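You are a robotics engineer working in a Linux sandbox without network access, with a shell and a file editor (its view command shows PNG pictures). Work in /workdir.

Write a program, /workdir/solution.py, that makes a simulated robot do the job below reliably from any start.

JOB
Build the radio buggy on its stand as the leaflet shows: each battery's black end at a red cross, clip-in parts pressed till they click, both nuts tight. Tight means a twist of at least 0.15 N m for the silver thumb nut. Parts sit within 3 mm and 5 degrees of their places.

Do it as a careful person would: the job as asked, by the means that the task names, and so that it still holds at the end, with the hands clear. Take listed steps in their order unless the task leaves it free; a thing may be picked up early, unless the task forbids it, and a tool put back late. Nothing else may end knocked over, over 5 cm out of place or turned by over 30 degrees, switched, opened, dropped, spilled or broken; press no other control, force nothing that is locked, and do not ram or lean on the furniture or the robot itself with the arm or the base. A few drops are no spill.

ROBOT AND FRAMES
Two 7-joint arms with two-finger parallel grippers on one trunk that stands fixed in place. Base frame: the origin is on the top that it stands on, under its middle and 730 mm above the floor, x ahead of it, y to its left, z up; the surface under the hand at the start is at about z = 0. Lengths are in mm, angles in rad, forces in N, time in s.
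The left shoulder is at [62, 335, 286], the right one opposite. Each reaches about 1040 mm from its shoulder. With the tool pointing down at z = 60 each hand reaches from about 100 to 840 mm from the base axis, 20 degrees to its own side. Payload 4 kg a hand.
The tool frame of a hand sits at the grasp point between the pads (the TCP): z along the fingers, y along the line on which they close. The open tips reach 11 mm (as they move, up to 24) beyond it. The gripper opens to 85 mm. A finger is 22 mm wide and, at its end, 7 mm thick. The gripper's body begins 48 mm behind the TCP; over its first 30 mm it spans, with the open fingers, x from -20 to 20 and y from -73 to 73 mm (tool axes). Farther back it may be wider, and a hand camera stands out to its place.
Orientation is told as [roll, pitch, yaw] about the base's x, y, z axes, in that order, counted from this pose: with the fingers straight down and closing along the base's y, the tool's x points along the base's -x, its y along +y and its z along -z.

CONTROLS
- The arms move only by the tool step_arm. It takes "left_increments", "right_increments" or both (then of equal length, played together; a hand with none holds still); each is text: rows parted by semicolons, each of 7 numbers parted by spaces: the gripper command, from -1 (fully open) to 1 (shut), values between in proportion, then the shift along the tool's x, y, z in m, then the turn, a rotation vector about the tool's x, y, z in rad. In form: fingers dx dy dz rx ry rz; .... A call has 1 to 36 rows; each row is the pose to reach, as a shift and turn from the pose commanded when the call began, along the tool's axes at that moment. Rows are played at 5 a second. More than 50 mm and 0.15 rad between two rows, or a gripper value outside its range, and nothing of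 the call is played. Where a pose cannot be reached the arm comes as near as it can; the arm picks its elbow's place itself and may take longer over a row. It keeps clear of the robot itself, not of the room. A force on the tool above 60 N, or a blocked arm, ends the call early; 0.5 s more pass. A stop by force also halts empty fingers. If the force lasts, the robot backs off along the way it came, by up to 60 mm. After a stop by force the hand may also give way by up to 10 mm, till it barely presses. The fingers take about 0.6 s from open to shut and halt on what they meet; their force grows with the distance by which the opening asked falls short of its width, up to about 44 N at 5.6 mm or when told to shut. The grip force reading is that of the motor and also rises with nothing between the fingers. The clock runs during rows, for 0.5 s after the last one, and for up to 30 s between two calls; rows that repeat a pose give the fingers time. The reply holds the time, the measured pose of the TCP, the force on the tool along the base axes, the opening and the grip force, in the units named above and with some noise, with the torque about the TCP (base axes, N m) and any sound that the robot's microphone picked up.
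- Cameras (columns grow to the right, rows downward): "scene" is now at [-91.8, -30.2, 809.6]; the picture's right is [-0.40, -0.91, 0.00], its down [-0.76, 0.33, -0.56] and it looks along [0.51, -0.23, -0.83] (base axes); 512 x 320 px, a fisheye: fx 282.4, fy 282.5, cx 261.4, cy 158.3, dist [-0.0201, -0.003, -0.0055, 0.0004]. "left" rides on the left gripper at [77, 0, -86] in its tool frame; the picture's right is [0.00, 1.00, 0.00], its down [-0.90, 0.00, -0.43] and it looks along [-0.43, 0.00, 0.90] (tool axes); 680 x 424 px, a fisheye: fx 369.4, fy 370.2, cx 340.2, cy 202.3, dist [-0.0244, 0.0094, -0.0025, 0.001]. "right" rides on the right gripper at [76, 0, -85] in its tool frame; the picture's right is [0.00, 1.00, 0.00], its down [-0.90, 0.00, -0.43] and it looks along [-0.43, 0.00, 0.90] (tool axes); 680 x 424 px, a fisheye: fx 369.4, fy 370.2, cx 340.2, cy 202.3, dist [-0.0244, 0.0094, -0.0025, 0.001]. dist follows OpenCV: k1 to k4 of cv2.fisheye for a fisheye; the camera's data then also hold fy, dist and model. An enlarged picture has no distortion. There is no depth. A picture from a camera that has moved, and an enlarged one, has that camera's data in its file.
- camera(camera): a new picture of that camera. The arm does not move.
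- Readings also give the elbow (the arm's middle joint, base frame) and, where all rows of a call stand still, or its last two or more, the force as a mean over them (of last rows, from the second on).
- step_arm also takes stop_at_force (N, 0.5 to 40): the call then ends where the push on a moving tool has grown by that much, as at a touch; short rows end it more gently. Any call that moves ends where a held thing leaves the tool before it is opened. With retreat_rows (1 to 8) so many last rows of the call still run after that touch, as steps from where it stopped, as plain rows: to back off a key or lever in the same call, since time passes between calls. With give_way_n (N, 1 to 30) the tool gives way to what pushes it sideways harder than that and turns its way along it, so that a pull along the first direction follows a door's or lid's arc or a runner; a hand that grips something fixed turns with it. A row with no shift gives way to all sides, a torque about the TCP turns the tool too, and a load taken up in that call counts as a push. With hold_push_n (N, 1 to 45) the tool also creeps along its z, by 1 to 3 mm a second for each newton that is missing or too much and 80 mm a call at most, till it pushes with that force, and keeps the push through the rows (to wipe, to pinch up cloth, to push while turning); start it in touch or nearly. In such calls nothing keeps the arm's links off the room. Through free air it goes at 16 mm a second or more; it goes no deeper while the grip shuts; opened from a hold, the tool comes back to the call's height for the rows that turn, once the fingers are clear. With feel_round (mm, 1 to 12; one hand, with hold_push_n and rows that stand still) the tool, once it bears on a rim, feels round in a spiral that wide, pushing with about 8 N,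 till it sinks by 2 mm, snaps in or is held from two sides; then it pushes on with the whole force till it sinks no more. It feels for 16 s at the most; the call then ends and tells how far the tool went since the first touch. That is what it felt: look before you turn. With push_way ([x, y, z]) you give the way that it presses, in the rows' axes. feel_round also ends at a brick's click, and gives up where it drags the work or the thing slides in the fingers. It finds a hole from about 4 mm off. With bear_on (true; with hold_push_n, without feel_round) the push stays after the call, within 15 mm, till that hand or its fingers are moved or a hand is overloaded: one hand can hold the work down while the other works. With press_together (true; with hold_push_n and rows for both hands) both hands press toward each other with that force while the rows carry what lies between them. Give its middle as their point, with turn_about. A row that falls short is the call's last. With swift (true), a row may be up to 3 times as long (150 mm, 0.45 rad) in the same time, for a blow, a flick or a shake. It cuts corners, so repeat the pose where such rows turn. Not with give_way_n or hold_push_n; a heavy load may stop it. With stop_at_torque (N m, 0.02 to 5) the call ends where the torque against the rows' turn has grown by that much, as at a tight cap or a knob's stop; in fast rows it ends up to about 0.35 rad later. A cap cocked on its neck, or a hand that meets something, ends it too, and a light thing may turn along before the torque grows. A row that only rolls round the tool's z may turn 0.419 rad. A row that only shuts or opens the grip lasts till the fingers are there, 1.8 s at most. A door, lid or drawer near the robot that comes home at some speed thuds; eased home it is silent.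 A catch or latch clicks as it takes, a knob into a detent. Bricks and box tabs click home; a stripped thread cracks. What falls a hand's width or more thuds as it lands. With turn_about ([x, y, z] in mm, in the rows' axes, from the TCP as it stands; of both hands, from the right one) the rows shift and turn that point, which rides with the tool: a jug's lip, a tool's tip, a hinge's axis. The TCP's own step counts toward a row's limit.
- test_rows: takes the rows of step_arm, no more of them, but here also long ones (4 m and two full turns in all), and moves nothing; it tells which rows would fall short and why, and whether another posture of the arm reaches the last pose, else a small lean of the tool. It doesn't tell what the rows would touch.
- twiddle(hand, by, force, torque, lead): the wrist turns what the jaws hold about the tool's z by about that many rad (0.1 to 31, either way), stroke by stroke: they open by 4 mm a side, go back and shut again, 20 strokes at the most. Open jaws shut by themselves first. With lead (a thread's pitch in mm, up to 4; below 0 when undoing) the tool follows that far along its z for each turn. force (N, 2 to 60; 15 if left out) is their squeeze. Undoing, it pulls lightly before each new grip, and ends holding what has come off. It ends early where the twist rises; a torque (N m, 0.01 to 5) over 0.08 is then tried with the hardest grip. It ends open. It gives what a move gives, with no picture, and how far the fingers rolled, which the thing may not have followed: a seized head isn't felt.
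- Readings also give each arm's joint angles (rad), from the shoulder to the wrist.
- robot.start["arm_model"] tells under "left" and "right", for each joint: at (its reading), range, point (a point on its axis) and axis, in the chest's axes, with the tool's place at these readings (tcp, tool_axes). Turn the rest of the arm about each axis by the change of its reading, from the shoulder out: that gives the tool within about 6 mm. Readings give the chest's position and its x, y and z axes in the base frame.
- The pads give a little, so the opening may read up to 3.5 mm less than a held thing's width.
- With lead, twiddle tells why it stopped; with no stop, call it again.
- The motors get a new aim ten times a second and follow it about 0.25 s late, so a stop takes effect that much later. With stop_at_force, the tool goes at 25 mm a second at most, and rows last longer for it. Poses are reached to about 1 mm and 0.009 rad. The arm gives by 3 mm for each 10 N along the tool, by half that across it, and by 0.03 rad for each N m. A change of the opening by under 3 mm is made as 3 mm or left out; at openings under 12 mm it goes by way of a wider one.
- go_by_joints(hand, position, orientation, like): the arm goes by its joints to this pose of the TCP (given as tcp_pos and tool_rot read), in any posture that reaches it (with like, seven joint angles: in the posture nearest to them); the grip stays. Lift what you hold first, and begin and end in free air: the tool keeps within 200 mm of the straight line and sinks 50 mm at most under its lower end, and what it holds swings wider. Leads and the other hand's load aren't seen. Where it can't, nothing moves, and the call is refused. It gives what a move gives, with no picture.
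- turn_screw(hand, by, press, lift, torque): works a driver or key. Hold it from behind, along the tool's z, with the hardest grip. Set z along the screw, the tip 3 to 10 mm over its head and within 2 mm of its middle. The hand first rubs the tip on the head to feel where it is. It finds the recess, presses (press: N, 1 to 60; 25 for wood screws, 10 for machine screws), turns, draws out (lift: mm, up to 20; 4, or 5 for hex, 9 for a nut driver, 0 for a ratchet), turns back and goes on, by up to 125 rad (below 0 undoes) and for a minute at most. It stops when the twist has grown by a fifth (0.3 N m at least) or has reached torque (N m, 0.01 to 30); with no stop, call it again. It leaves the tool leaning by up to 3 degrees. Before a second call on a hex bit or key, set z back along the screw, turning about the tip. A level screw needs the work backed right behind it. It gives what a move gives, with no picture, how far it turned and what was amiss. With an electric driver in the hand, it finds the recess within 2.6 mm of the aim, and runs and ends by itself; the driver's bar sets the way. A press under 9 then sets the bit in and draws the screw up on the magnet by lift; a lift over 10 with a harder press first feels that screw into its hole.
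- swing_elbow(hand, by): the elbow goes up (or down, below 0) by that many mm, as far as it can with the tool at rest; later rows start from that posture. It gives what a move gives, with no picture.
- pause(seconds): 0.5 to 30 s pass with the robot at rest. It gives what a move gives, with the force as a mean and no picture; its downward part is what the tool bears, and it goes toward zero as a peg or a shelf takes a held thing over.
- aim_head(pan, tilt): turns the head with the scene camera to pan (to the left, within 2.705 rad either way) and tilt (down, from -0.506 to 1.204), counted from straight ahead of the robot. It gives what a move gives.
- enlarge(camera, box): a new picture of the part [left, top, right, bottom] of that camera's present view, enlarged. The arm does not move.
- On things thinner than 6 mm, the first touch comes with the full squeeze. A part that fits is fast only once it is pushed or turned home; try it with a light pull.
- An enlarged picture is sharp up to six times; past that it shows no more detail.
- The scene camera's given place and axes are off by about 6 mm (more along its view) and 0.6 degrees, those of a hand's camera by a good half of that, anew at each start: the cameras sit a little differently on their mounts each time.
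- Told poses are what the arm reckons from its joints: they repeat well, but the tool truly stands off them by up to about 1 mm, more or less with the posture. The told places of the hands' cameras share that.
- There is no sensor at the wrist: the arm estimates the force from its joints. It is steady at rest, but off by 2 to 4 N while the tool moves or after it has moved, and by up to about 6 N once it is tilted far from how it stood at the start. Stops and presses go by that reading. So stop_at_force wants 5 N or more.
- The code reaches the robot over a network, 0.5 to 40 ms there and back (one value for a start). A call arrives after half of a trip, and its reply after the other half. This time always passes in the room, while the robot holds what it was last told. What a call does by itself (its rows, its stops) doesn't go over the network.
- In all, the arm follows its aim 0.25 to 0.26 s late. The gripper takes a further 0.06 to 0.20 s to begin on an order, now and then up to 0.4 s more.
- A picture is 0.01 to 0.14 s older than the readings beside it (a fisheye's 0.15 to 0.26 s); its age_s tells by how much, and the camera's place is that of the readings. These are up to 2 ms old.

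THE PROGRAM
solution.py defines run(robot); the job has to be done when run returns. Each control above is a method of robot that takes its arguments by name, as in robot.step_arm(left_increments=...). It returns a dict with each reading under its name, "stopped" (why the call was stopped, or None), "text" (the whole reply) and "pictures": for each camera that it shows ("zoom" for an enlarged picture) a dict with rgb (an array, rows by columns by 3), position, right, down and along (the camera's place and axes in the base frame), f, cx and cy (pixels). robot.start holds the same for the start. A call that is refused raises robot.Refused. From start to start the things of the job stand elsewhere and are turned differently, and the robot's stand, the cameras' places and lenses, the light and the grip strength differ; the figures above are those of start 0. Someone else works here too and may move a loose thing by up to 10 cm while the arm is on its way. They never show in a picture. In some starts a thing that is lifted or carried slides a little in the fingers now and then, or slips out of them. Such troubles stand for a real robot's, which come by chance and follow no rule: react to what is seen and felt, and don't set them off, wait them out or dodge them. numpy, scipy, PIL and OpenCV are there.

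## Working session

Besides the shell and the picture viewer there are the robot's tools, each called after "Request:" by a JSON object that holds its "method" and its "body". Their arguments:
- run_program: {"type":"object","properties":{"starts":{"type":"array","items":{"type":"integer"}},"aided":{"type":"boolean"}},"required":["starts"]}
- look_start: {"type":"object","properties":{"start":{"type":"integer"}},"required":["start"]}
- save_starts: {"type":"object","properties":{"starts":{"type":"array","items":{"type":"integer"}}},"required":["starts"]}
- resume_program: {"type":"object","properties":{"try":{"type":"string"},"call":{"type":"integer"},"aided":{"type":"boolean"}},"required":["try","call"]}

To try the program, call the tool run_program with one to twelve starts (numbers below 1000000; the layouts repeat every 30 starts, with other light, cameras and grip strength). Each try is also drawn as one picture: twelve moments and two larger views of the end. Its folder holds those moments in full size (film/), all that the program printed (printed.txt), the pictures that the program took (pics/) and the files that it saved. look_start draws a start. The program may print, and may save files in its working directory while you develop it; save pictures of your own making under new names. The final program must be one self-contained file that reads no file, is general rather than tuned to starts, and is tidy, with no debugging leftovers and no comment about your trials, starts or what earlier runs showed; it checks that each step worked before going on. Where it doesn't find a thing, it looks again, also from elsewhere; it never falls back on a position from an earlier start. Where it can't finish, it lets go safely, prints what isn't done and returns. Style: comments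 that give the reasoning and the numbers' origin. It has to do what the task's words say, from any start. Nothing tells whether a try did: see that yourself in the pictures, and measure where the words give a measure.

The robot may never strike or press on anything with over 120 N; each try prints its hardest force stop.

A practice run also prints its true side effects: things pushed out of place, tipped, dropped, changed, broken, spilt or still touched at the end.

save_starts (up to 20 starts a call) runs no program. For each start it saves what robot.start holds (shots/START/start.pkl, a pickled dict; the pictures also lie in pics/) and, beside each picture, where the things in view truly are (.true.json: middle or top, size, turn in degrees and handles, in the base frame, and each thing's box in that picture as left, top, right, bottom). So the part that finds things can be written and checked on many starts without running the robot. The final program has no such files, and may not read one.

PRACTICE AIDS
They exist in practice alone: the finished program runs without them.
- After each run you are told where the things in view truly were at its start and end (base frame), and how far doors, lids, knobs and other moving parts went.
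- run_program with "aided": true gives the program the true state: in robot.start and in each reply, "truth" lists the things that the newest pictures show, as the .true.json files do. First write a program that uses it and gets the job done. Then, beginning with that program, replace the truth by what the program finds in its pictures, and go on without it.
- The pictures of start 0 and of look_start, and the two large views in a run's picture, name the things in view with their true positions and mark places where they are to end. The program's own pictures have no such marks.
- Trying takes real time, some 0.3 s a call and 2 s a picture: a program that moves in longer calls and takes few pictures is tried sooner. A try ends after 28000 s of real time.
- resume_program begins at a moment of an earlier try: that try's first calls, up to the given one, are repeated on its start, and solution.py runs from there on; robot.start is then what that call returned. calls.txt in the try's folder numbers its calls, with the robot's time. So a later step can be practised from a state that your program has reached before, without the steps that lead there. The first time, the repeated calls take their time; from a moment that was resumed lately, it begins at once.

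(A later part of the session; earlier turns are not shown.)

Request:
{"method": "run_program", "body": {"starts": [1,2], "aided": true}}

```text
start 1: the program ran to its end; ended at 74 s after 36 calls; force stops 1, the hardest at 62 N; side effects: none; picture: runs/027_start1/film.png
truly, at the start (base frame, mm): geared rear axle middle [198.0, 87.0, 24.0], turned -101.0 degrees; plain front axle middle [281.0, 329.0, 24.0], turned -82.0 degrees; buggy body middle [202.0, -174.0, 16.0], turned -75.0 degrees; toy motor middle [236.0, 431.0, 8.0], turned 20.0 degrees; gearbox cover middle [504.0, 425.0, 14.0], turned -129.0 degrees; axle clamp middle [366.0, 420.0, 11.0], turned -1.0 degrees; orange battery middle [420.0, 295.0, 19.0], turned 56.0 degrees; orange battery middle [539.0, 218.0, 7.0], turned 101.0 degrees; orange battery middle [451.0, 178.0, 17.0], turned 30.0 degrees; radio receiver middle [237.0, -345.0, 9.0], turned -63.0 degrees; buggy bumper middle [310.0, -374.0, 7.0], turned -10.0 degrees; silver thumb nut middle [454.0, -123.0, 14.0], turned 90.0 degrees; silver thumb nut middle [300.0, -291.0, 14.0], turned 162.0 degrees; buggy aerial middle [450.0, -295.0, 58.0], turned -90.0 degrees; buggy wing middle [525.0, -399.0, 12.0], turned -47.0 degrees; buggy leaflet middle [614.0, -45.0, 133.0], turned -91.0 degrees
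truly, at the end (base frame, mm): geared rear axle middle [198.0, 87.0, 24.0], turned -101.0 degrees; plain front axle middle [281.0, 329.0, 24.0], turned -82.0 degrees; buggy body middle [192.0, -180.0, 16.0], turned -74.0 degrees; toy motor middle [236.0, 431.0, 8.0], turned 20.0 degrees; gearbox cover middle [504.0, 425.0, 14.0], turned -129.0 degrees; axle clamp middle [366.0, 420.0, 11.0], turned -1.0 degrees; orange battery middle [420.0, 295.0, 19.0], turned 56.0 degrees; orange battery middle [539.0, 218.0, 7.0], turned 101.0 degrees; orange battery middle [451.0, 178.0, 17.0], turned 30.0 degrees; radio receiver middle [237.0, -345.0, 9.0], turned -63.0 degrees; buggy bumper middle [310.0, -374.0, 7.0], turned -10.0 degrees; silver thumb nut middle [454.0, -123.0, 14.0], turned 90.0 degrees; silver thumb nut middle [300.0, -291.0, 14.0], turned 162.0 degrees; buggy aerial middle [450.0, -295.0, 58.0], turned -90.0 degrees; buggy wing middle [525.0, -399.0, 12.0], turned -47.0 degrees; buggy chassis middle [351.0, -201.0, 38.0], turned -11.0 degrees
opped (right hand): the force on the tool passed its limit at 62 N (the readings are from after the stop); the commanded pose is now the measured one

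start 2: the program ran to its end; ended at 76 s after 37 calls; force stops 0; side effects: none; picture: runs/027_start2/film.png
truly, at the start (base frame, mm): geared rear axle middle [235.0, 72.0, 24.0], turned -92.0 degrees; plain front axle middle [279.0, 155.0, 24.0], turned -89.0 degrees; buggy body middle [179.0, -165.0, 16.0], turned -89.0 degrees; toy motor middle [97.0, -107.0, 8.0], turned 20.0 degrees; gearbox cover middle [178.0, 253.0, 14.0], turned 155.0 degrees; axle clamp middle [525.0, 252.0, 11.0], turned -174.0 degrees; orange battery middle [327.0, 257.0, 7.0], turned -62.0 degrees; orange battery middle [338.0, 57.0, 7.0], turned -23.0 degrees; orange battery middle [417.0, 49.0, 18.0], turned -156.0 degrees; radio receiver middle [421.0, -74.0, 9.0], turned -161.0 degrees; buggy bumper middle [251.0, -339.0, 7.0], turned -81.0 degrees; silver thumb nut middle [384.0, -312.0, 14.0], turned -138.0 degrees; silver thumb nut middle [327.0, -349.0, 14.0], turned 160.0 degrees; buggy aerial middle [450.0, -445.0, 58.0], turned -90.0 degrees; buggy wing middle [431.0, -571.0, 12.0], turned 105.0 degrees; buggy leaflet middle [588.0, -45.0, 133.0], turned -91.0 degrees
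truly, at the end (base frame, mm): geared rear axle middle [235.0, 72.0, 24.0], turned -92.0 degrees; plain front axle middle [279.0, 155.0, 24.0], turned -89.0 degrees; buggy body middle [179.0, -165.0, 16.0], turned -89.0 degrees; toy motor middle [97.0, -107.0, 8.0], turned 20.0 degrees; gearbox cover middle [178.0, 253.0, 14.0], turned 155.0 degrees; axle clamp middle [525.0, 252.0, 11.0], turned -174.0 degrees; orange battery middle [327.0, 257.0, 7.0], turned -62.0 degrees; orange battery middle [338.0, 57.0, 7.0], turned -23.0 degrees; orange battery middle [417.0, 49.0, 18.0], turned -156.0 degrees; radio receiver middle [421.0, -74.0, 9.0], turned -161.0 degrees; buggy bumper middle [251.0, -339.0, 7.0], turned -81.0 degrees; silver thumb nut middle [384.0, -312.0, 14.0], turned -138.0 degrees; silver thumb nut middle [327.0, -349.0, 14.0], turned 160.0 degrees; buggy aerial middle [450.0, -445.0, 58.0], turned -90.0 degrees; buggy wing middle [431.0, -571.0, 12.0], turned 105.0 degrees; buggy chassis middle [310.0, -150.0, 54.0], turned -90.0 degrees

  File "solution.py", line 1599, in calibrate
    raise Trouble('the chassis cannot be made out')
<run_path>.Trouble: the chassis cannot be made out
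```

```bash
cd /workdir && for s in 1 2; do cut -c1-200 runs/027_start$s/log.txt | grep -v -E "File|went|^    [a-z]" | sed 's/array//g; s/  */ /g'; done; python3 tools/shown.py 027_start1 
```

```text
 7 1.3 room (([ -81, -900]), ([726, 585])) (([305.87, 0.71, 31.97]), np.float64(-90.0)) (([435.45, 247.35, -0. ]), np.float64(-0.0)) (([ 441.7 , -291.88, 0.02]),
 16 14.2 room (([ -78, -900]), ([726, 585])) (([306.47, 0.9 , 31.97]), np.float64(-90.0)) (([435.92, 247.7 , 0.01]), np.float64(-0.0)) (([ 442.38, -291.39, 0.02]),
 19 20.0 calibrate left 0.76 [305.97 0.88 34.19]
 21 27.3 calibrate left 0.81 [308.25 4.78 31.28]
 24 37.4 calibrate left 0.73 [309.63 -0.17 31.92]
 26 39.9 calibrate left 0.71 [310.34 0.65 32.31]
 26 39.9 mount 4 [-0.02 1.37 3.52] [-0.32 -0.04 0.09] [309.49 0.73 32.04] [ 0.02 -0.01 -90.28]
 29 53.7 calibrate right 0.79 [314.99 2.1 22.97]
 31 60.3 calibrate right 0.77 [308.12 3.08 32.18]
 33 62.4 calibrate right 0.71 [310.26 -0.81 30.78]
 35 71.2 calibrate right 0.18 [311.18 1.22 30.17]
 36 73.9 <go_by_joints> stops so far: 1, the hardest at 62 N | stopped (right hand): the force on the tool passed its limit at 62 N (the readings are from after the stop); the commanded pose is 
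Traceback (most recent call last):
<run_path>.Trouble: stopped (right hand): the force on the tool passed its limit at 62 N (the readings are from after the stop); the commanded pose is now the measured one

 7 1.4 room (([ -90, -900]), ([714, 438])) (([ 297.29, -144.51, 31.98]), np.float64(-90.0)) (([427.48, 103.17, -0.01]), np.float64(180.0)) (([ 433.53, -387.83, 0.0
 16 16.0 room (([ -90, -900]), ([714, 438])) (([ 297.52, -144.77, 31.97]), np.float64(-90.0)) (([427.14, 102.64, -0.01]), np.float64(-0.0)) (([ 433.4 , -436.67, -0.07
 18 21.1 calibrate left 0.28 [ 299.86 -145.89 30.09]
 20 25.5 calibrate left 0.17 [ 297.35 -149.27 25.59]
 25 43.8 calibrate left 0.36 [ 301.3 -149.12 29.77]
 27 46.3 calibrate left 0.25 [ 300.76 -150.57 30.42]
 32 63.0 calibrate left 0.27 [ 299.97 -145.65 29.03]
 34 67.8 calibrate left 0.29 [ 297.92 -149. 29.02]
 37 76.0 calibrate left 0.34 [ 302.81 -148.49 30.06]
 37 76.0 mount 0 [0. 0. 0.] [0. 0. 0.] [ 297.52 -144.77 31.97] [ 0.01 -0.01 -90.15]
Traceback (most recent call last):
<run_path>.Trouble: the chassis cannot be made out
```

View /workdir/view/a.png

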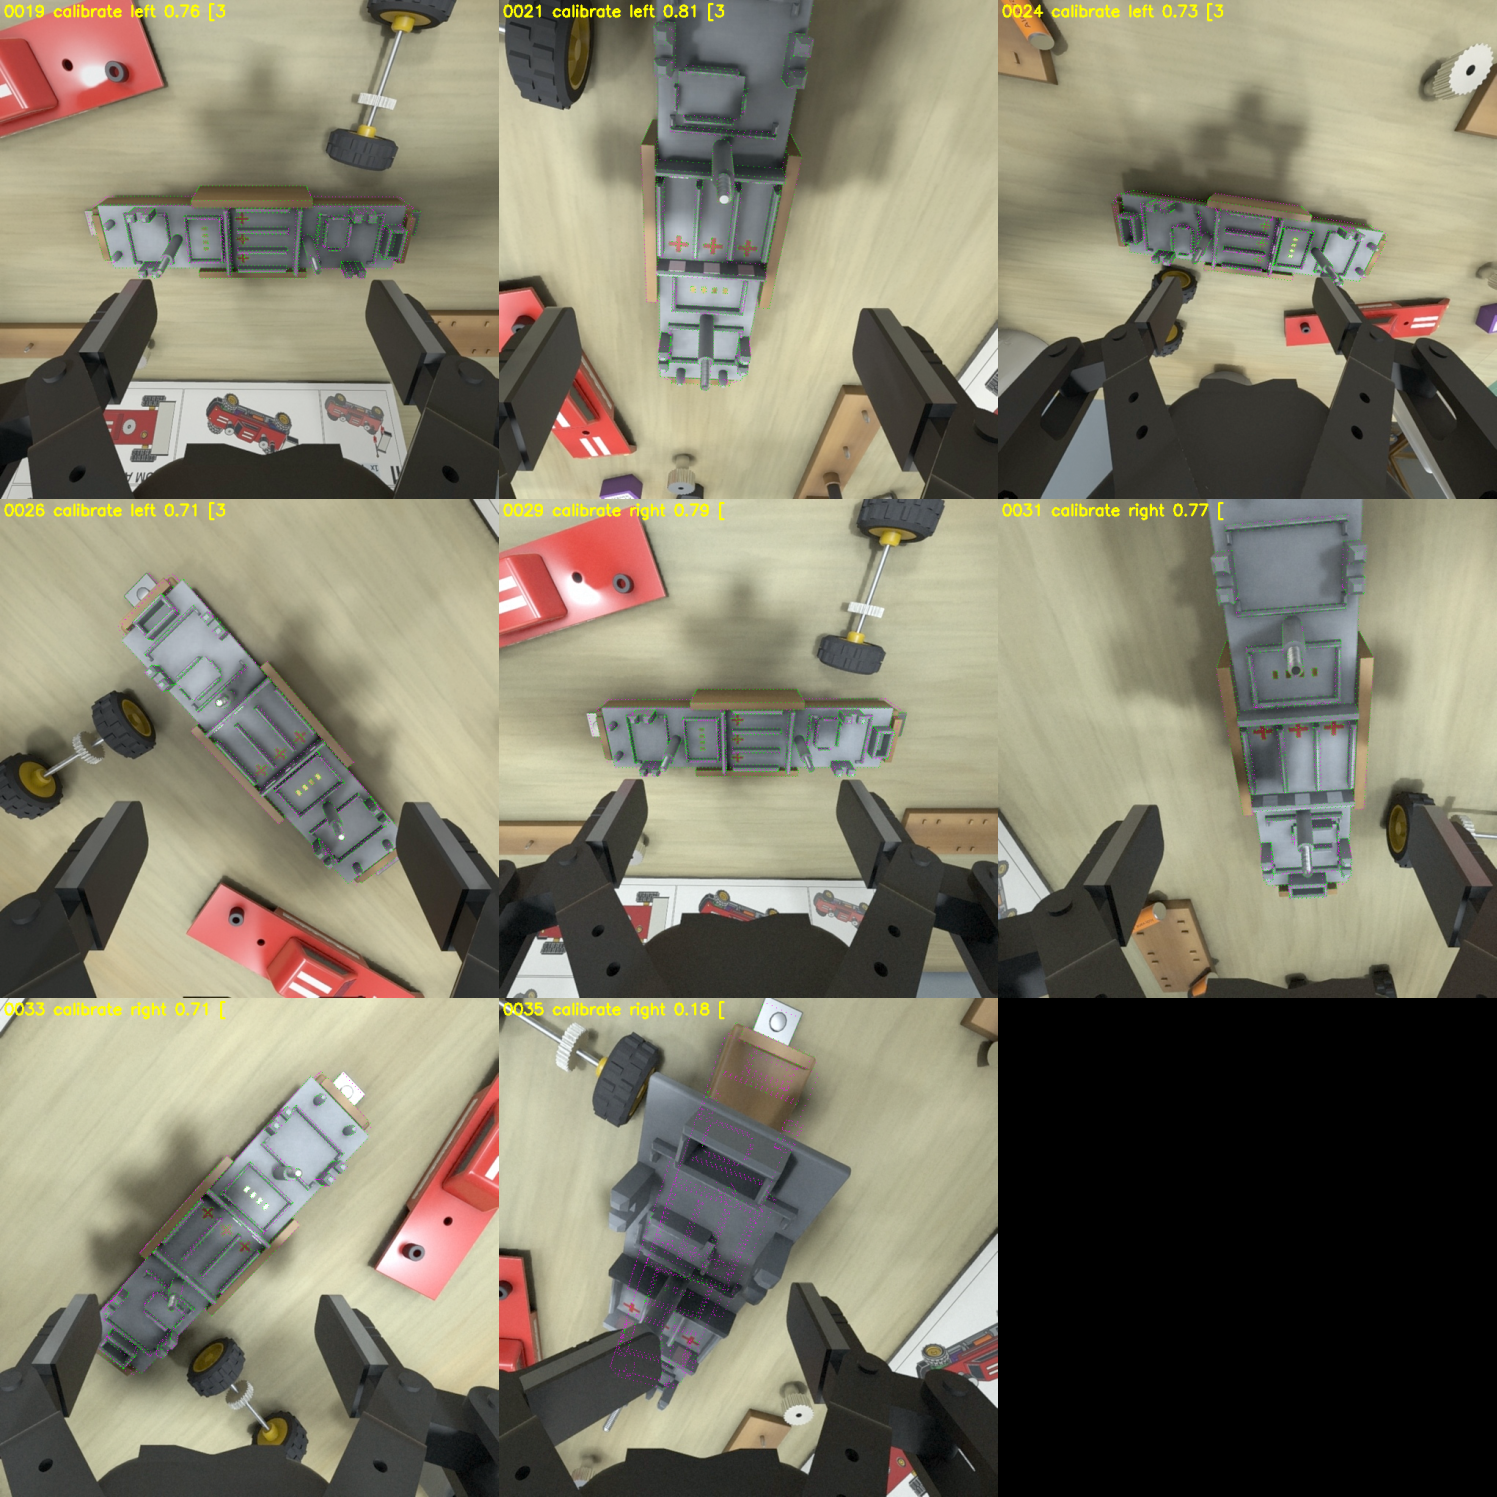

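```bash
cd /workdir && sed -n 26,40p runs/027_start1/calls.txt | cut -c1-330; grep went runs/027_start1/log.txt | tail -6; ls runs/027_start1/film
```

```text
26 40.0 s enlarge
27 50.4 s go_by_joints
28 53.7 s go_by_joints
29 53.8 s enlarge
30 60.3 s go_by_joints
31 60.3 s enlarge
32 62.4 s go_by_joints
33 62.4 s enlarge
34 71.2 s go_by_joints
35 71.2 s enlarge
36 73.9 s go_by_joints
  27   50.4  went left 0.14 [340.4 478.7 269.8]
  28   53.7  went right 0.02 [279.   -4.3 159.4]
  30   60.3  went right 0.01 [315.6 -14.9 112.9]
  32   62.4  went right 0.09 [307.9  13.8 149. ]
  34   71.2  went right 0.06 [303.8  20.5 138.9]
  36   73.9  went right 1.11 [294.   15.3 140.2]
00_0s.png
01_9s.png
02_14s.png
03_14s.png
04_20s.png
05_27s.png
06_36s.png
07_50s.png
08_60s.png
09_60s.png
10_71s.png
11_74s.png
```

```bash
cd /workdir; ls; wc -l src/*.py tools/*.py; cat tools/mk.sh; cat tools/main_dev.py; cat tools/dev.py
```

```text
pics
runs
shots
solution.py
src
start0
tools
view
   223 src/a_geom.py
   247 src/b_models.py
   217 src/c_vision.py
   228 src/d_arm.py
   343 src/e_room.py
   276 src/f_find.py
   145 src/g_work.py
   425 src/h_build.py
    17 src/z_main.py
    41 tools/ba.py
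   112 tools/base.py
    34 tools/colours.py
    67 tools/dev.py
     4 tools/good.py
     9 tools/m2.py
    39 tools/m_ch.py
    89 tools/m_parts.py
    59 tools/main_aided.py
    16 tools/main_dev.py
    69 tools/meas.py
    14 tools/mont.py
    27 tools/o2.py
    13 tools/offline.py
    19 tools/ortho.py
    17 tools/probe.py
    23 tools/shown.py
    14 tools/surv.py
    14 tools/t_find.py
    19 tools/t_head.py
    15 tools/t_plan.py
    21 tools/t_stage.py
    31 tools/t_view.py
    15 tools/tab.py
    23 tools/truth.py
  2925 total
#!/bin/bash
# mk.sh [dev main file [state.pkl]]: library + dev helpers + main -> solution.py
cd /workdir
if [ -n "$1" ]; then
  cat src/[a-y]_*.py tools/dev.py tools/truth.py > solution.py
  if [ -n "$2" ]; then python3 -c "
import sys,zlib,base64,pickle
d=open('$2','rb').read(); print('STATE = pickle.loads(zlib.decompress(base64.b64decode(%r)))'%base64.b64encode(d)); print('resume at call',pickle.loads(zlib.decompress(d))['calls'],file=sys.stderr)" >> solution.py; else echo "STATE = None" >> solution.py; fi
  echo "COUNT = ${COUNT:-15}" >> solution.py; cat "$1" >> solution.py
else cat src/*.py > solution.py; fi
python3 -m py_compile solution.py && rm -rf __pycache__

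def run(robot):
    try:
        if STATE is None:
            b = Builder(Counting(robot)); DEV.room = b.room
            b.prepare()
            note('parts', len(b.room.parts))
            checkpoint(b, '0')
        else:
            b = restore(robot, STATE)
        for _ in range(COUNT):
            if b.steps:
                b.do_next(); checkpoint(b, str(15 - len(b.steps)))
        if COUNT and not b.steps: b.lookout.park(); print('built')
    except Exception:
        log(traceback.format_exc()); print(traceback.format_exc()[-150:])


import json, pickle, base64, zlib, time, traceback
np.set_printoptions(suppress=True, precision=2, linewidth=200)
KINDS_BY_NAME = {k.name: k for k in (MOTOR, REAR_AXLE, FRONT_AXLE, COVER, CLAMP, BATTERY, BUMPER, RECEIVER, BODY, NUT, WING, AERIAL)}
class DEV: calls = 0; notes = 0; clock = 0; robot = None; quiet = False
def keep(name, view, hand=None, **extra):
    cv2.imwrite(name + '.png', view.rgb[..., ::-1])
    T = view.told
    d = dict(position=T[:3, 3].tolist(), right=T[:3, 0].tolist(), down=T[:3, 1].tolist(), along=T[:3, 2].tolist(), f=view.f,
             cx=view.centre[0] + 0.5, cy=view.centre[1] + 0.5, mount=view.mount.offset.tolist(), **extra)
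    if hand is not None: d.update(arm=hand.name, tool=hand.pose.tolist(), gap=hand.gap)
    json.dump(d, open(name + '.json', 'w'))
def odd(r):
    known = ('time_s', 'left_', 'right_', 'chest', 'head pan', 'left joints allow', 'right joints allow')
    return ' | '.join(l for l in r['text'].split('\n') if l.strip() and not l.startswith(known))
def log(text):
    with open('log.txt', 'a') as f: f.write(text + '\n')
def solid_name(s):
    for k, v in globals().items():
        if v is s: return k
        if isinstance(v, Kind) and v.solid is s: return k + '.solid'
    return [(c.astype('float32'), p) for c, p in s.pieces]
DBG = 0
def note(*items, view=None, things=(), top=None):
    items = ['%s(%d,%d,%d)%.2f' % (i.kind.name.split()[-1 if 'axle' not in i.kind.name else 0], *i.middle, i.support) if isinstance(i, Part) else i for i in items]
    text = ' '.join('%.2f' % i if isinstance(i, (float, np.floating)) else str(i) for i in items)
    if view is not None:
        name = 'n%04d' % DEV.calls
        DEV.notes += 1
        cover = [(t.solid.pieces, t.pose) for t in view.cover]
        pickle.dump(dict(jpg=cv2.imencode(".jpg", view.rgb, [1, 97])[1], told=view.told, f=view.f, centre=view.centre, mount=view.mount.offset, cover=cover,
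                         things=[(solid_name(t.solid), t.pose) for t in things], room=[(solid_name(t.solid), t.pose) for t in DEV.room.things], text=text, top=top, table=DEV.room.table), open(name + '_%d.pkl' % DEV.notes, 'wb'))
    log('%4d %6.1f  %s' % (DEV.calls, DEV.clock, text))
class Counting:
    def __init__(self, robot, start=None): self._r = robot; self.start = start or robot.start; self.Refused = robot.Refused; self.last = robot.start
    def __getattr__(self, name):
        def call(**a):
            try: r = getattr(self._r, name)(**a)
            except self.Refused as e:
                h = a.get('hand', 'left'); log('REFUSED %s %s %s from %s %s' % (name, e, {k: np.round(v, 2) if isinstance(v, list) else str(v)[:80] for k, v in a.items()}, DEV.room.hands[0].session.reading[h + '_tcp_pos'], DEV.room.hands[0].session.reading[h + '_joint angles'])); raise
            DEV.calls += 1; DEV.clock = r.get('time_s', DEV.clock); self.last = r
            if name != 'enlarge' and (odd(r) or r.get('stopped')): log('%4d %6.1f    <%s> %s' % (DEV.calls, DEV.clock, name, odd(r)[:400]))
            return r
        return call
def checkpoint(b, tag):
    b.session.call('pause', seconds=0.5)
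    room = b.room
    state = dict(calls=DEV.calls, tag=tag, start=b.session.robot.start, hands=[(h.mount.offset, h.mount.gains, h.asked_gap, h.resting) for h in b.hands],
                 chassis=room.chassis.pose, racks=[(solid_name(t.solid), t.pose) for t in room.racks], furniture=[(solid_name(t.solid), t.pose) for t in room.furniture[1:]],
                 parts=[(p.kind.name, p.pose) for p in room.parts], table=room.table, left=len(b.steps), last=b.last_seen)
    state['start'] = {k: v for k, v in state['start'].items() if k != 'truth'}
    state['start']['pictures'] = {k: {**v, 'rgb': np.zeros_like(v['rgb'])} for k, v in state['start']['pictures'].items()}
    open('state_%s.pkl' % tag, 'wb').write(zlib.compress(pickle.dumps(state)))
    log('CHECKPOINT %s call %d cpu %.0f' % (tag, DEV.calls, time.process_time()))
def unname(s): return eval(s) if isinstance(s, str) else Solid([(np.array(c, float), p) for c, p in s])
def restore(robot, state):
    b = Builder(Counting(robot, state['start'])); b.session.reading = robot.start; DEV.calls = state['calls']; room = DEV.room = b.room
    for h, (m, gains, g, r) in zip(b.hands, state['hands']): h.mount.offset, h.mount.gains, h.asked_gap, h.resting = m, gains, g, r; h.aim = h.pose
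    done = len(b.steps) - state['left']
    room.chassis = Thing(Solid(CHASSIS.pieces + [p for s in b.steps[:done] for p in moved(s.place, s.kind.solid.pieces)]) if done else CHASSIS, state['chassis'])
    del b.steps[:done]
    room.racks = [Thing(unname(s), p) for s, p in state['racks']]
    room.furniture += [Thing(unname(s), p) for s, p in state['furniture']]
    room.parts = [Part(KINDS_BY_NAME[n], p) for n, p in state['parts']]
    room.table, b.last_seen = state['table'], state['last']
    return b
```

```bash
cd /workdir; cat src/a_geom.py src/d_arm.py
```

```text
import functools
import itertools
import re

import cv2
import numpy as np
from scipy.optimize import least_squares
from scipy.spatial import ConvexHull
from scipy.spatial.distance import cdist
from scipy.spatial.transform import Rotation

X, Y, Z = np.eye(3)


# ---------------------------------------------------------------- geometry (mm, rad)

def unit(v):
    v = np.asarray(v, float)
    return v / (np.linalg.norm(v, axis=-1, keepdims=True) + 1e-12)


def turn(vector):
    """The 4 x 4 pose that turns by a rotation vector."""
    T = np.eye(4)
    T[:3, :3] = cv2.Rodrigues(np.asarray(vector, float))[0]
    return T


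def swing(a, b):
    """The shortest turn that takes direction a to direction b."""
    axis = np.cross(a, b)
    return turn(unit(axis) * np.arctan2(np.linalg.norm(axis), np.dot(a, b)))


def shift(x, y=None, z=None):
    T = np.eye(4)
    T[:3, 3] = x if y is None else (x, y, z)
    return T


def frame(x_axis, y_axis, z_axis, origin):
    T = shift(origin)
    T[:3, :3] = np.column_stack([x_axis, y_axis, z_axis])
    return T


def inv(T):
    out = np.eye(4)
    out[:3, :3] = T[:3, :3].T
    out[:3, 3] = -T[:3, :3].T @ T[:3, 3]
    return out


def carry(T, points):
    return np.asarray(points, float) @ T[:3, :3].T + T[:3, 3]


def rotvec(T):
    return Rotation.from_matrix(T[:3, :3]).as_rotvec()


def nudged(T, twist):
    """T shifted by twist[:3] and turned by twist[3:] about its own origin, both in the outer axes."""
    out = T.copy()
    out[:3, :3] = turn(twist[3:])[:3, :3] @ T[:3, :3]
    out[:3, 3] += twist[:3]
    return out


def between(A, B, share):
    """The pose that lies this share of the way from A to B."""
    return nudged(A, share * np.r_[B[:3, 3] - A[:3, 3], rotvec(B @ inv(A))])


def apart(A, B):
    """Distance and angle between two poses."""
    return np.linalg.norm(A[:3, 3] - B[:3, 3]), np.linalg.norm(rotvec(B @ inv(A)))


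def box(xs, ys, zs, paint, bevel=None):
    """A block. bevel = (height, inset in x, inset in y) draws its top in, like the chassis' lead-ins."""
    if bevel is None:
        return np.array(list(itertools.product(xs, ys, zs)), float), paint
    h, dx, dy = bevel
    (x0, x1), (y0, y1) = sorted(xs), sorted(ys)
    lower = itertools.product(xs, ys, (zs[0], zs[1] - h))
    upper = itertools.product((x0 + dx, x1 - dx), (y0 + dy, y1 - dy), zs[1:])
    return np.array([*lower, *upper], float), paint


def prism(axis, outline, span, paint):
    """An outline, given in the two other coordinates, drawn out along an axis (0, 1 or 2)."""
    return np.array([np.insert(np.array(p, float), axis, s) for s in span for p in outline]), paint


def lathe(axis, profile, paint, at=(0, 0), sides=24):
    """A round piece from (place along the axis, radius) pairs."""
    angles = np.arange(sides) * 2 * np.pi / sides
    # Corners lie a little outside the circle and flats as much inside it.
    ring = np.c_[np.cos(angles), np.sin(angles)] * 2 / (1 + np.cos(np.pi / sides))
    return np.vstack([np.insert(ring * r + at, axis, s, axis=1) for s, r in profile]), paint


def moved(T, pieces):
    return [(carry(T, corners), paint) for corners, paint in pieces]


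class Solid:
    """A union of convex, painted pieces, for ray casting, clearance tests and edge prediction."""

    def __init__(self, pieces):
        self.pieces = pieces
        self.corners = np.vstack([corners for corners, _ in pieces])
        self.paints = np.array([PAINTS.index(paint) for _, paint in pieces])
        planes, self.first, ends, sides, owner = [], [], [], [], []
        base = 0
        for k, (corners, _) in enumerate(pieces):
            hull = ConvexHull(corners)
            self.first.append(sum(map(len, planes)))
            _, once = np.unique(hull.equations.round(4) + 0.0, axis=0, return_index=True)
            planes.append(hull.equations[once])
            normals = hull.equations[:, :3]
            for a, (triangle, neighbours) in enumerate(zip(hull.simplices, hull.neighbors)):
                for opposite, b in enumerate(neighbours):
                    if a < b and normals[a] @ normals[b] < 0.99999:
                        ends.append(base + np.delete(triangle, opposite))
                        sides.append((normals[a], normals[b]))
                        owner.append(k)
            base += len(corners)
        self.planes = np.vstack(planes).astype(np.float32)
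        self.ends, self.sides, self.owner = np.array(ends), np.array(sides), np.array(owner)
        # Facets of round pieces meet at under 25 degrees and show no line between them.
        self.creased = (self.sides[:, 0] * self.sides[:, 1]).sum(1) < np.cos(0.45)
        self.low, self.high = self.corners.min(0), self.corners.max(0)
        self.middle = (self.low + self.high) / 2
        self.radius = np.linalg.norm(self.corners - self.middle, axis=1).max()

    def cast(self, origin, rays):
        """For each ray, how many of its lengths away it enters the solid (inf if never), and the paint there."""
        closing = rays.astype(np.float32) @ self.planes[:, :3].T
        closing[np.abs(closing) < 1e-7] = 1e-7
        reach = -(self.planes[:, :3] @ origin.astype(np.float32) + self.planes[:, 3]) / closing
        enter = np.maximum.reduceat(np.where(closing < 0, reach, 0), self.first, axis=1)
        leave = np.minimum.reduceat(np.where(closing > 0, reach, np.inf), self.first, axis=1)
        enter[enter >= leave] = np.inf
        return enter.min(1), self.paints[enter.argmin(1)]

    def heights(self, points):
        """How far each point lies outside each piece, by its faces."""
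        return np.vstack([np.maximum.reduceat(chunk.astype(np.float32) @ self.planes[:, :3].T + self.planes[:, 3], self.first, axis=1)
                          for chunk in np.array_split(points, 1 + len(points) // 4000)])

    def clearance(self, points, exact_within=25):
        """A lower bound on each point's distance from the solid; negative inside it."""
        out = np.maximum(self.low - points, points - self.high).max(1)
        near = out < exact_within
        if near.any():
            out[near] = np.maximum(out[near], self.heights(points[near]).min(1))
        return out

    def advance(self, points, margin):
        """How far the solid, grown by the margin, can go along its z, coming from behind, until it meets a point."""
        least = np.inf
        for (corners, _), planes in zip(self.pieces, np.split(self.planes, self.first[1:])):
            low, high = corners.min(0) - margin, corners.max(0) + margin
            ahead = points[(points[:, 0] > low[0]) & (points[:, 0] < high[0]) & (points[:, 1] > low[1]) & (points[:, 1] < high[1])]
            if len(ahead):
                facing = np.where(np.abs(planes[:, 2]) < 1e-6, 1e-6, planes[:, 2])
                reach = (ahead @ planes[:, :3].T + planes[:, 3] - margin) / facing
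                enter, leave = reach[:, facing > 0].max(1), reach[:, facing < 0].min(1)
                least = min(least, enter[enter < leave].min(initial=np.inf))
        return least

    @functools.cache
    def skin(self, spacing):
        """Points all over the surface, about this far apart; corners and edges are preferred."""
        ends = self.corners[self.ends]
        edge, share = self.along_edges(np.arange(len(ends)), spacing / 2)
        points = [self.corners, ends[edge, 0] + share[:, None] * (ends[edge, 1] - ends[edge, 0])]
        for corners, _ in self.pieces:
            for a, b, c in corners[ConvexHull(corners).simplices]:
                steps = [np.linspace(0, 1, 2 + int(1.5 * np.linalg.norm(side) / spacing)) for side in (b - a, c - a)]
                u, v = (grid.ravel() for grid in np.meshgrid(*steps))
                points.append((a + u[:, None] * (b - a) + v[:, None] * (c - a))[u + v <= 1])
        points = np.vstack(points)
        points = points[self.clearance(points) > -0.05]
        points = points[np.unique(np.floor(points / spacing), axis=0, return_index=True)[1]]
        return np.vstack([points, self.corners]).astype(np.float32)

    @functools.cache
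    def skin_paints(self, spacing):
        """Later pieces paint over earlier ones, as labels do."""
        return self.paints[::-1][(self.heights(self.skin(spacing))[:, ::-1] < 0.3).argmax(1)]

    def along_edges(self, chosen, spacing):
        """Evenly spaced samples on the chosen edges: the edge and the share of its length."""
        lengths = np.linalg.norm(np.diff(self.corners[self.ends[chosen]], axis=1)[:, 0], axis=1)
        total = np.cumsum(lengths)
        marks = np.arange(spacing / 2, total[-1], spacing)
        k = np.searchsorted(total, marks)
        return chosen[k], 1 - (total[k] - marks) / lengths[k]


class Thing:
    """A solid at a pose."""

    def __init__(self, solid, pose):
        self.solid, self.pose = solid, pose

    @property
    def middle(self):
        return carry(self.pose, self.solid.middle)

    def outline(self, border=0):
        """The corners of a box round it."""
        return carry(self.pose, list(itertools.product(*zip(self.solid.low - border, self.solid.high + border))))

    def cast(self, origin, rays):
        back = inv(self.pose)
        return self.solid.cast(carry(back, origin), rays @ back[:3, :3].T)

    def clearance(self, points, exact_within=25):
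        return self.solid.clearance(carry(inv(self.pose), points), exact_within)


# ---------------------------------------------------------------- the arms

TOOL_DOWN = np.diag([-1.0, 1.0, -1.0, 1.0])     # the tool's pose at roll = pitch = yaw = 0
FULL_GAP = 85.0
# Balls along the upper arm, forearm and wrist, as shares of shoulder, elbow, wrist and TCP; and their radii.
ARM_BALLS = np.array([(1 - s, s, 0, 0) for s in np.linspace(0.2, 1, 8)] + [(0, 1 - s, s, 0) for s in np.linspace(0.15, 1, 7)]
                     + [(0, 0, 1 - s, s) for s in (0.15, 0.3)])
ARM_RADII = np.repeat([58, 50, 50], [8, 7, 2])
BALL = unit([v for v in itertools.product((-1, 0, 1), repeat=3) if any(v)])


class Trouble(Exception):
    """A step did not work out."""


class Missing(Exception):
    """A part cannot be found, so trying again is of no use."""


class Chain:
    """Kinematics of one arm, from robot.start['arm_model']."""

    def __init__(self, start, name):
        model = start['arm_model'][name]
        chest = frame(*start['chest axes'], start['chest position'])
        self.at = np.array(model['at'])
        self.limit = np.array(model['range'])
        self.points = carry(chest, model['point'])
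        self.axes = unit(np.array(model['axis']) @ chest[:3, :3].T)
        self.tool = chest @ frame(*model['tool_axes'], model['tcp'])
        # With all joints at zero the arm stands upright, its axes along z and y in turn.
        self.upright_tool, points, axes = (a[0] for a in self.forward(np.zeros(7)))
        self.signs = np.sign(axes.sum(1))
        self.shoulder = np.r_[points[0, :2], points[1, 2]]
        self.upper, self.fore = points[3, 2] - points[1, 2], points[5, 2] - points[3, 2]
        self.wrist_to_tcp = self.upright_tool[2, 3] - points[5, 2]

    def forward(self, joints):
        """For each row of joint angles: the tool's pose, and a point on each joint's axis, and that axis."""
        joints = np.atleast_2d(joints)
        n = len(joints)
        turns = Rotation.from_rotvec(((joints - self.at)[..., None] * self.axes).reshape(-1, 3))
        turns = turns.as_matrix().reshape(n, 7, 3, 3)
        T = np.tile(np.eye(4), (n, 1, 1))
        points, axes = np.empty((n, 7, 3)), np.empty((n, 7, 3))
        for i in range(7):
            R = T[:, :3, :3].copy()
            points[:, i], axes[:, i] = R @ self.points[i] + T[:, :3, 3], R @ self.axes[i]
            T[:, :3, :3] = R @ turns[:, i]
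            T[:, :3, 3] = points[:, i] - T[:, :3, :3] @ self.points[i]
        return T @ self.tool, points, axes

    def posture(self, pose, swivel=0.0, flipped=False, care=1.0):
        """Joint angles for a pose with the elbow up, or swivelled from there; None if a joint is near its end.

        flipped: with the forearm rolled by half a turn and the wrist bent the other way. care: scales the margins.
        """
        line = pose[:3, 3] - self.wrist_to_tcp * pose[:3, 2] - self.shoulder
        span = np.linalg.norm(line)
        bend = (span ** 2 - self.upper ** 2 - self.fore ** 2) / (2 * self.upper * self.fore)
        if abs(bend) > 0.96 - 0.03 * care:
            return None
        bend = np.arccos(bend)
        lift = np.arctan2(self.fore * np.sin(bend), self.upper + self.fore * np.cos(bend))
        bearing = np.arctan2(line[1], line[0])
        upper = turn(Z * bearing) @ turn(Y * np.arccos(line[2] / span)) @ turn(Z * swivel) @ turn(-Y * lift)
        first = zyz(upper)
        if abs(wrapped(first[0] - bearing)) > np.pi / 2:
            first = wrapped(np.array([first[0] + np.pi, -first[1], first[2] + np.pi]))
        last = zyz((upper @ turn(Y * bend))[:3, :3].T @ pose[:3, :3] @ self.upright_tool[:3, :3].T)
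        joints = np.r_[first, bend, last] * self.signs
        if flipped:
            joints[4:] = wrapped(np.array([joints[4] + np.pi, -joints[5], joints[6] + np.pi]))
        # The margins leave room for small corrections; a straight wrist would make those slow and wide.
        spare = np.minimum(joints - self.limit[:, 0], self.limit[:, 1] - joints)
        if (spare / care < (0.15, 0.1, 0.15, 0.06, 0.15, 0.08, 0.15)).any() or abs(joints[5]) < 0.15 * care:
            return None
        return joints


def zyz(R):
    middle = np.arccos(np.clip(R[2, 2], -1, 1))
    return np.array([np.arctan2(R[1, 2], R[0, 2]), middle, np.arctan2(R[2, 1], -R[2, 0])])


def wrapped(angle):
    return (angle + np.pi) % (2 * np.pi) - np.pi


class Session:
    """The robot with its latest readings."""

    def __init__(self, robot):
        self.robot, self.reading = robot, robot.start
        self.sounds = []

    def call(self, control, **arguments):
        self.reading = getattr(self.robot, control)(**arguments)
        for line in re.findall(r'heard: (.*)', self.reading['text']):
            self.sounds += re.findall(r'snap|click|pop|thud|crack', line)
        return self.reading

    def enlarge(self, camera, box_, mount=None):
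        reply = self.robot.enlarge(camera=camera, box=[int(round(v)) for v in box_])
        return View(reply['pictures']['zoom'], mount)


class Hand:
    """One arm with its gripper and camera."""

    def __init__(self, session, name):
        self.session, self.name = session, name
        self.chain = Chain(session.robot.start, name)
        self.mount = Mount()
        self.lens = session.robot.start['pictures'][name]
        self.told_camera = inv(self.pose) @ View(self.lens).told
        self.aim, self.asked_gap = self.pose, FULL_GAP      # as commanded
        self.resting = self.joints      # its posture while the other arm works

    def read(self, key):
        return np.array(self.session.reading[f'{self.name}_{key}'], float)

    @property
    def pose(self):
        T = np.eye(4)
        T[:3, :3] = Rotation.from_euler('xyz', self.read('tool_rot')).as_matrix()
        return shift(self.read('tcp_pos')) @ T @ TOOL_DOWN

    @property
    def joints(self):
        return self.read('joint angles')

    @property
    def gap(self):
        return float(self.read('finger_gap'))

    @property
    def camera(self):
        """The camera's pose in the tool's frame."""
        return self.told_camera @ self.mount.offset

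    def play(self, poses, **options):
        """Plays poses as rows, which count from the commanded pose."""
        back, grip = inv(self.aim), 1 - 2 * self.asked_gap / FULL_GAP
        steps = [back @ pose for pose in poses]
        rows = ';'.join(' '.join(f'{v:.6f}' for v in (grip, *step[:3, 3] / 1000, *rotvec(step))) for step in steps)
        reply = self.session.call('step_arm', **{f'{self.name}_increments': rows}, **options)
        # The joints move in steps of 0.1 degrees, so the measured pose scatters by 0.2 mm round the commanded one,
        # which is the better guide. Only where a call has not gone as told is the commanded pose unknown.
        distance, angle = apart(poses[-1], self.pose)
        if distance > 1.5 or angle > 0.02 or reply['stopped']:
            self.aim = self.pose
        else:
            self.aim = shift(0.25 * (self.pose - poses[-1])[:3, 3]) @ poses[-1]
        return reply

    def slide(self, goal, speed=120, **options):
        """Goes straight to the goal at this speed in mm/s; rows last 0.2 s."""
        distance, angle = apart(self.aim, goal)
        count = int(np.clip(np.ceil(max(distance / (0.2 * speed), angle / 0.1)), 1, 35))
        return self.play([between(self.aim, goal, k / count) for k in range(1, count + 1)] + [goal], **options)

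    def feel(self, goal, force, speed=10):
        """Slides towards the goal until it meets this force; tells whether it did."""
        return self.slide(goal, speed, stop_at_force=force)['stopped'] is not None

    def set_gap(self, gap):
        self.asked_gap = float(np.clip(gap, 0, FULL_GAP))
        # Rubber that gives in the grip is taken for a lost part, which ends the call early.
        for _ in range(3):
            if not self.play([self.aim] * 2)['stopped']:
                break

    def go(self, joints, splits=2):
        """Moves all joints evenly to these angles. The robot refuses ways that bulge, so those are taken by halves."""
        pose = self.chain.forward(joints)[0][0]
        orientation = Rotation.from_matrix((pose @ TOOL_DOWN)[:3, :3]).as_euler('xyz')
        try:
            reply = self.session.call('go_by_joints', hand=self.name, position=pose[:3, 3].tolist(),
                                      orientation=orientation.tolist(), like=joints.tolist())
        except self.session.robot.Refused as refusal:
            if not splits:
                raise Trouble(refusal) from None
            self.go((self.joints + joints) / 2, splits - 1)
            self.go(joints, splits - 1)
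        else:
            self.aim = pose if apart(pose, self.pose)[0] < 1.5 else self.pose
            note('went', self.name, np.abs(self.joints - joints).max(), self.pose[:3, 3])
            if reply['stopped']:
                raise Trouble(reply['stopped'])

    def look(self, points):
        """An enlarged picture that takes in these points, as far as the camera sees them."""
        view = self.session.enlarge(self.name, box_round(self.lens, self.pose @ self.camera, points), self.mount)
        # The camera's told pose wanders by a millimetre against the tool's, though the two are bolted together.
        view.told = self.pose @ self.told_camera
        view.cover = [Thing(jaws(round(self.gap)), self.pose)]
        return view

    def pose_to_see(self, point, bearing, tilt, distance, above=0):
        """The tool's pose from which the camera sees the point, along a line tilted from straight down towards the bearing.

        above: the angle by which the point lies above the picture's middle, away from the fingers.
        """
        along = np.array([np.sin(tilt) * np.cos(bearing), np.sin(tilt) * np.sin(bearing), -np.cos(tilt)])
        right = np.array([-np.sin(bearing), np.cos(bearing), 0])
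        return frame(right, np.cross(along, right), along, point - distance * along) @ turn(-X * above) @ inv(self.camera)

    def balls(self, joints):
        """For each posture, the tool's pose and the centres of balls that fill the arm from shoulder to gripper."""
        tools, points, _ = self.chain.forward(joints)
        wrist = tools[:, :3, 3] - self.chain.wrist_to_tcp * tools[:, :3, 2]
        ends = np.stack([np.broadcast_to(self.chain.shoulder, wrist.shape), points[:, 3], wrist, tools[:, :3, 3]], 1)
        return tools, ARM_BALLS @ ends


def box_round(lens, camera, points):
    """The box of a fisheye picture that holds the points. Its pixels count angles; the distortion is too small to matter."""
    local = carry(inv(camera), points)
    off = np.arctan2(np.linalg.norm(local[:, :2], axis=1), local[:, 2])
    size = np.array(lens['rgb'].shape[1::-1])
    pixels = np.clip((lens['cx'], lens['cy']) + lens['f'] * off[:, None] * unit(local[:, :2]), 0, size)
    # Enlarging more than six times shows no more detail.
    half = np.maximum(np.ptp(pixels, axis=0) / 2, size[0] / 12)
    centre = np.clip((pixels.min(0) + pixels.max(0)) / 2, half, size - half)
    return [*(centre - half), *(centre + half)]
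```

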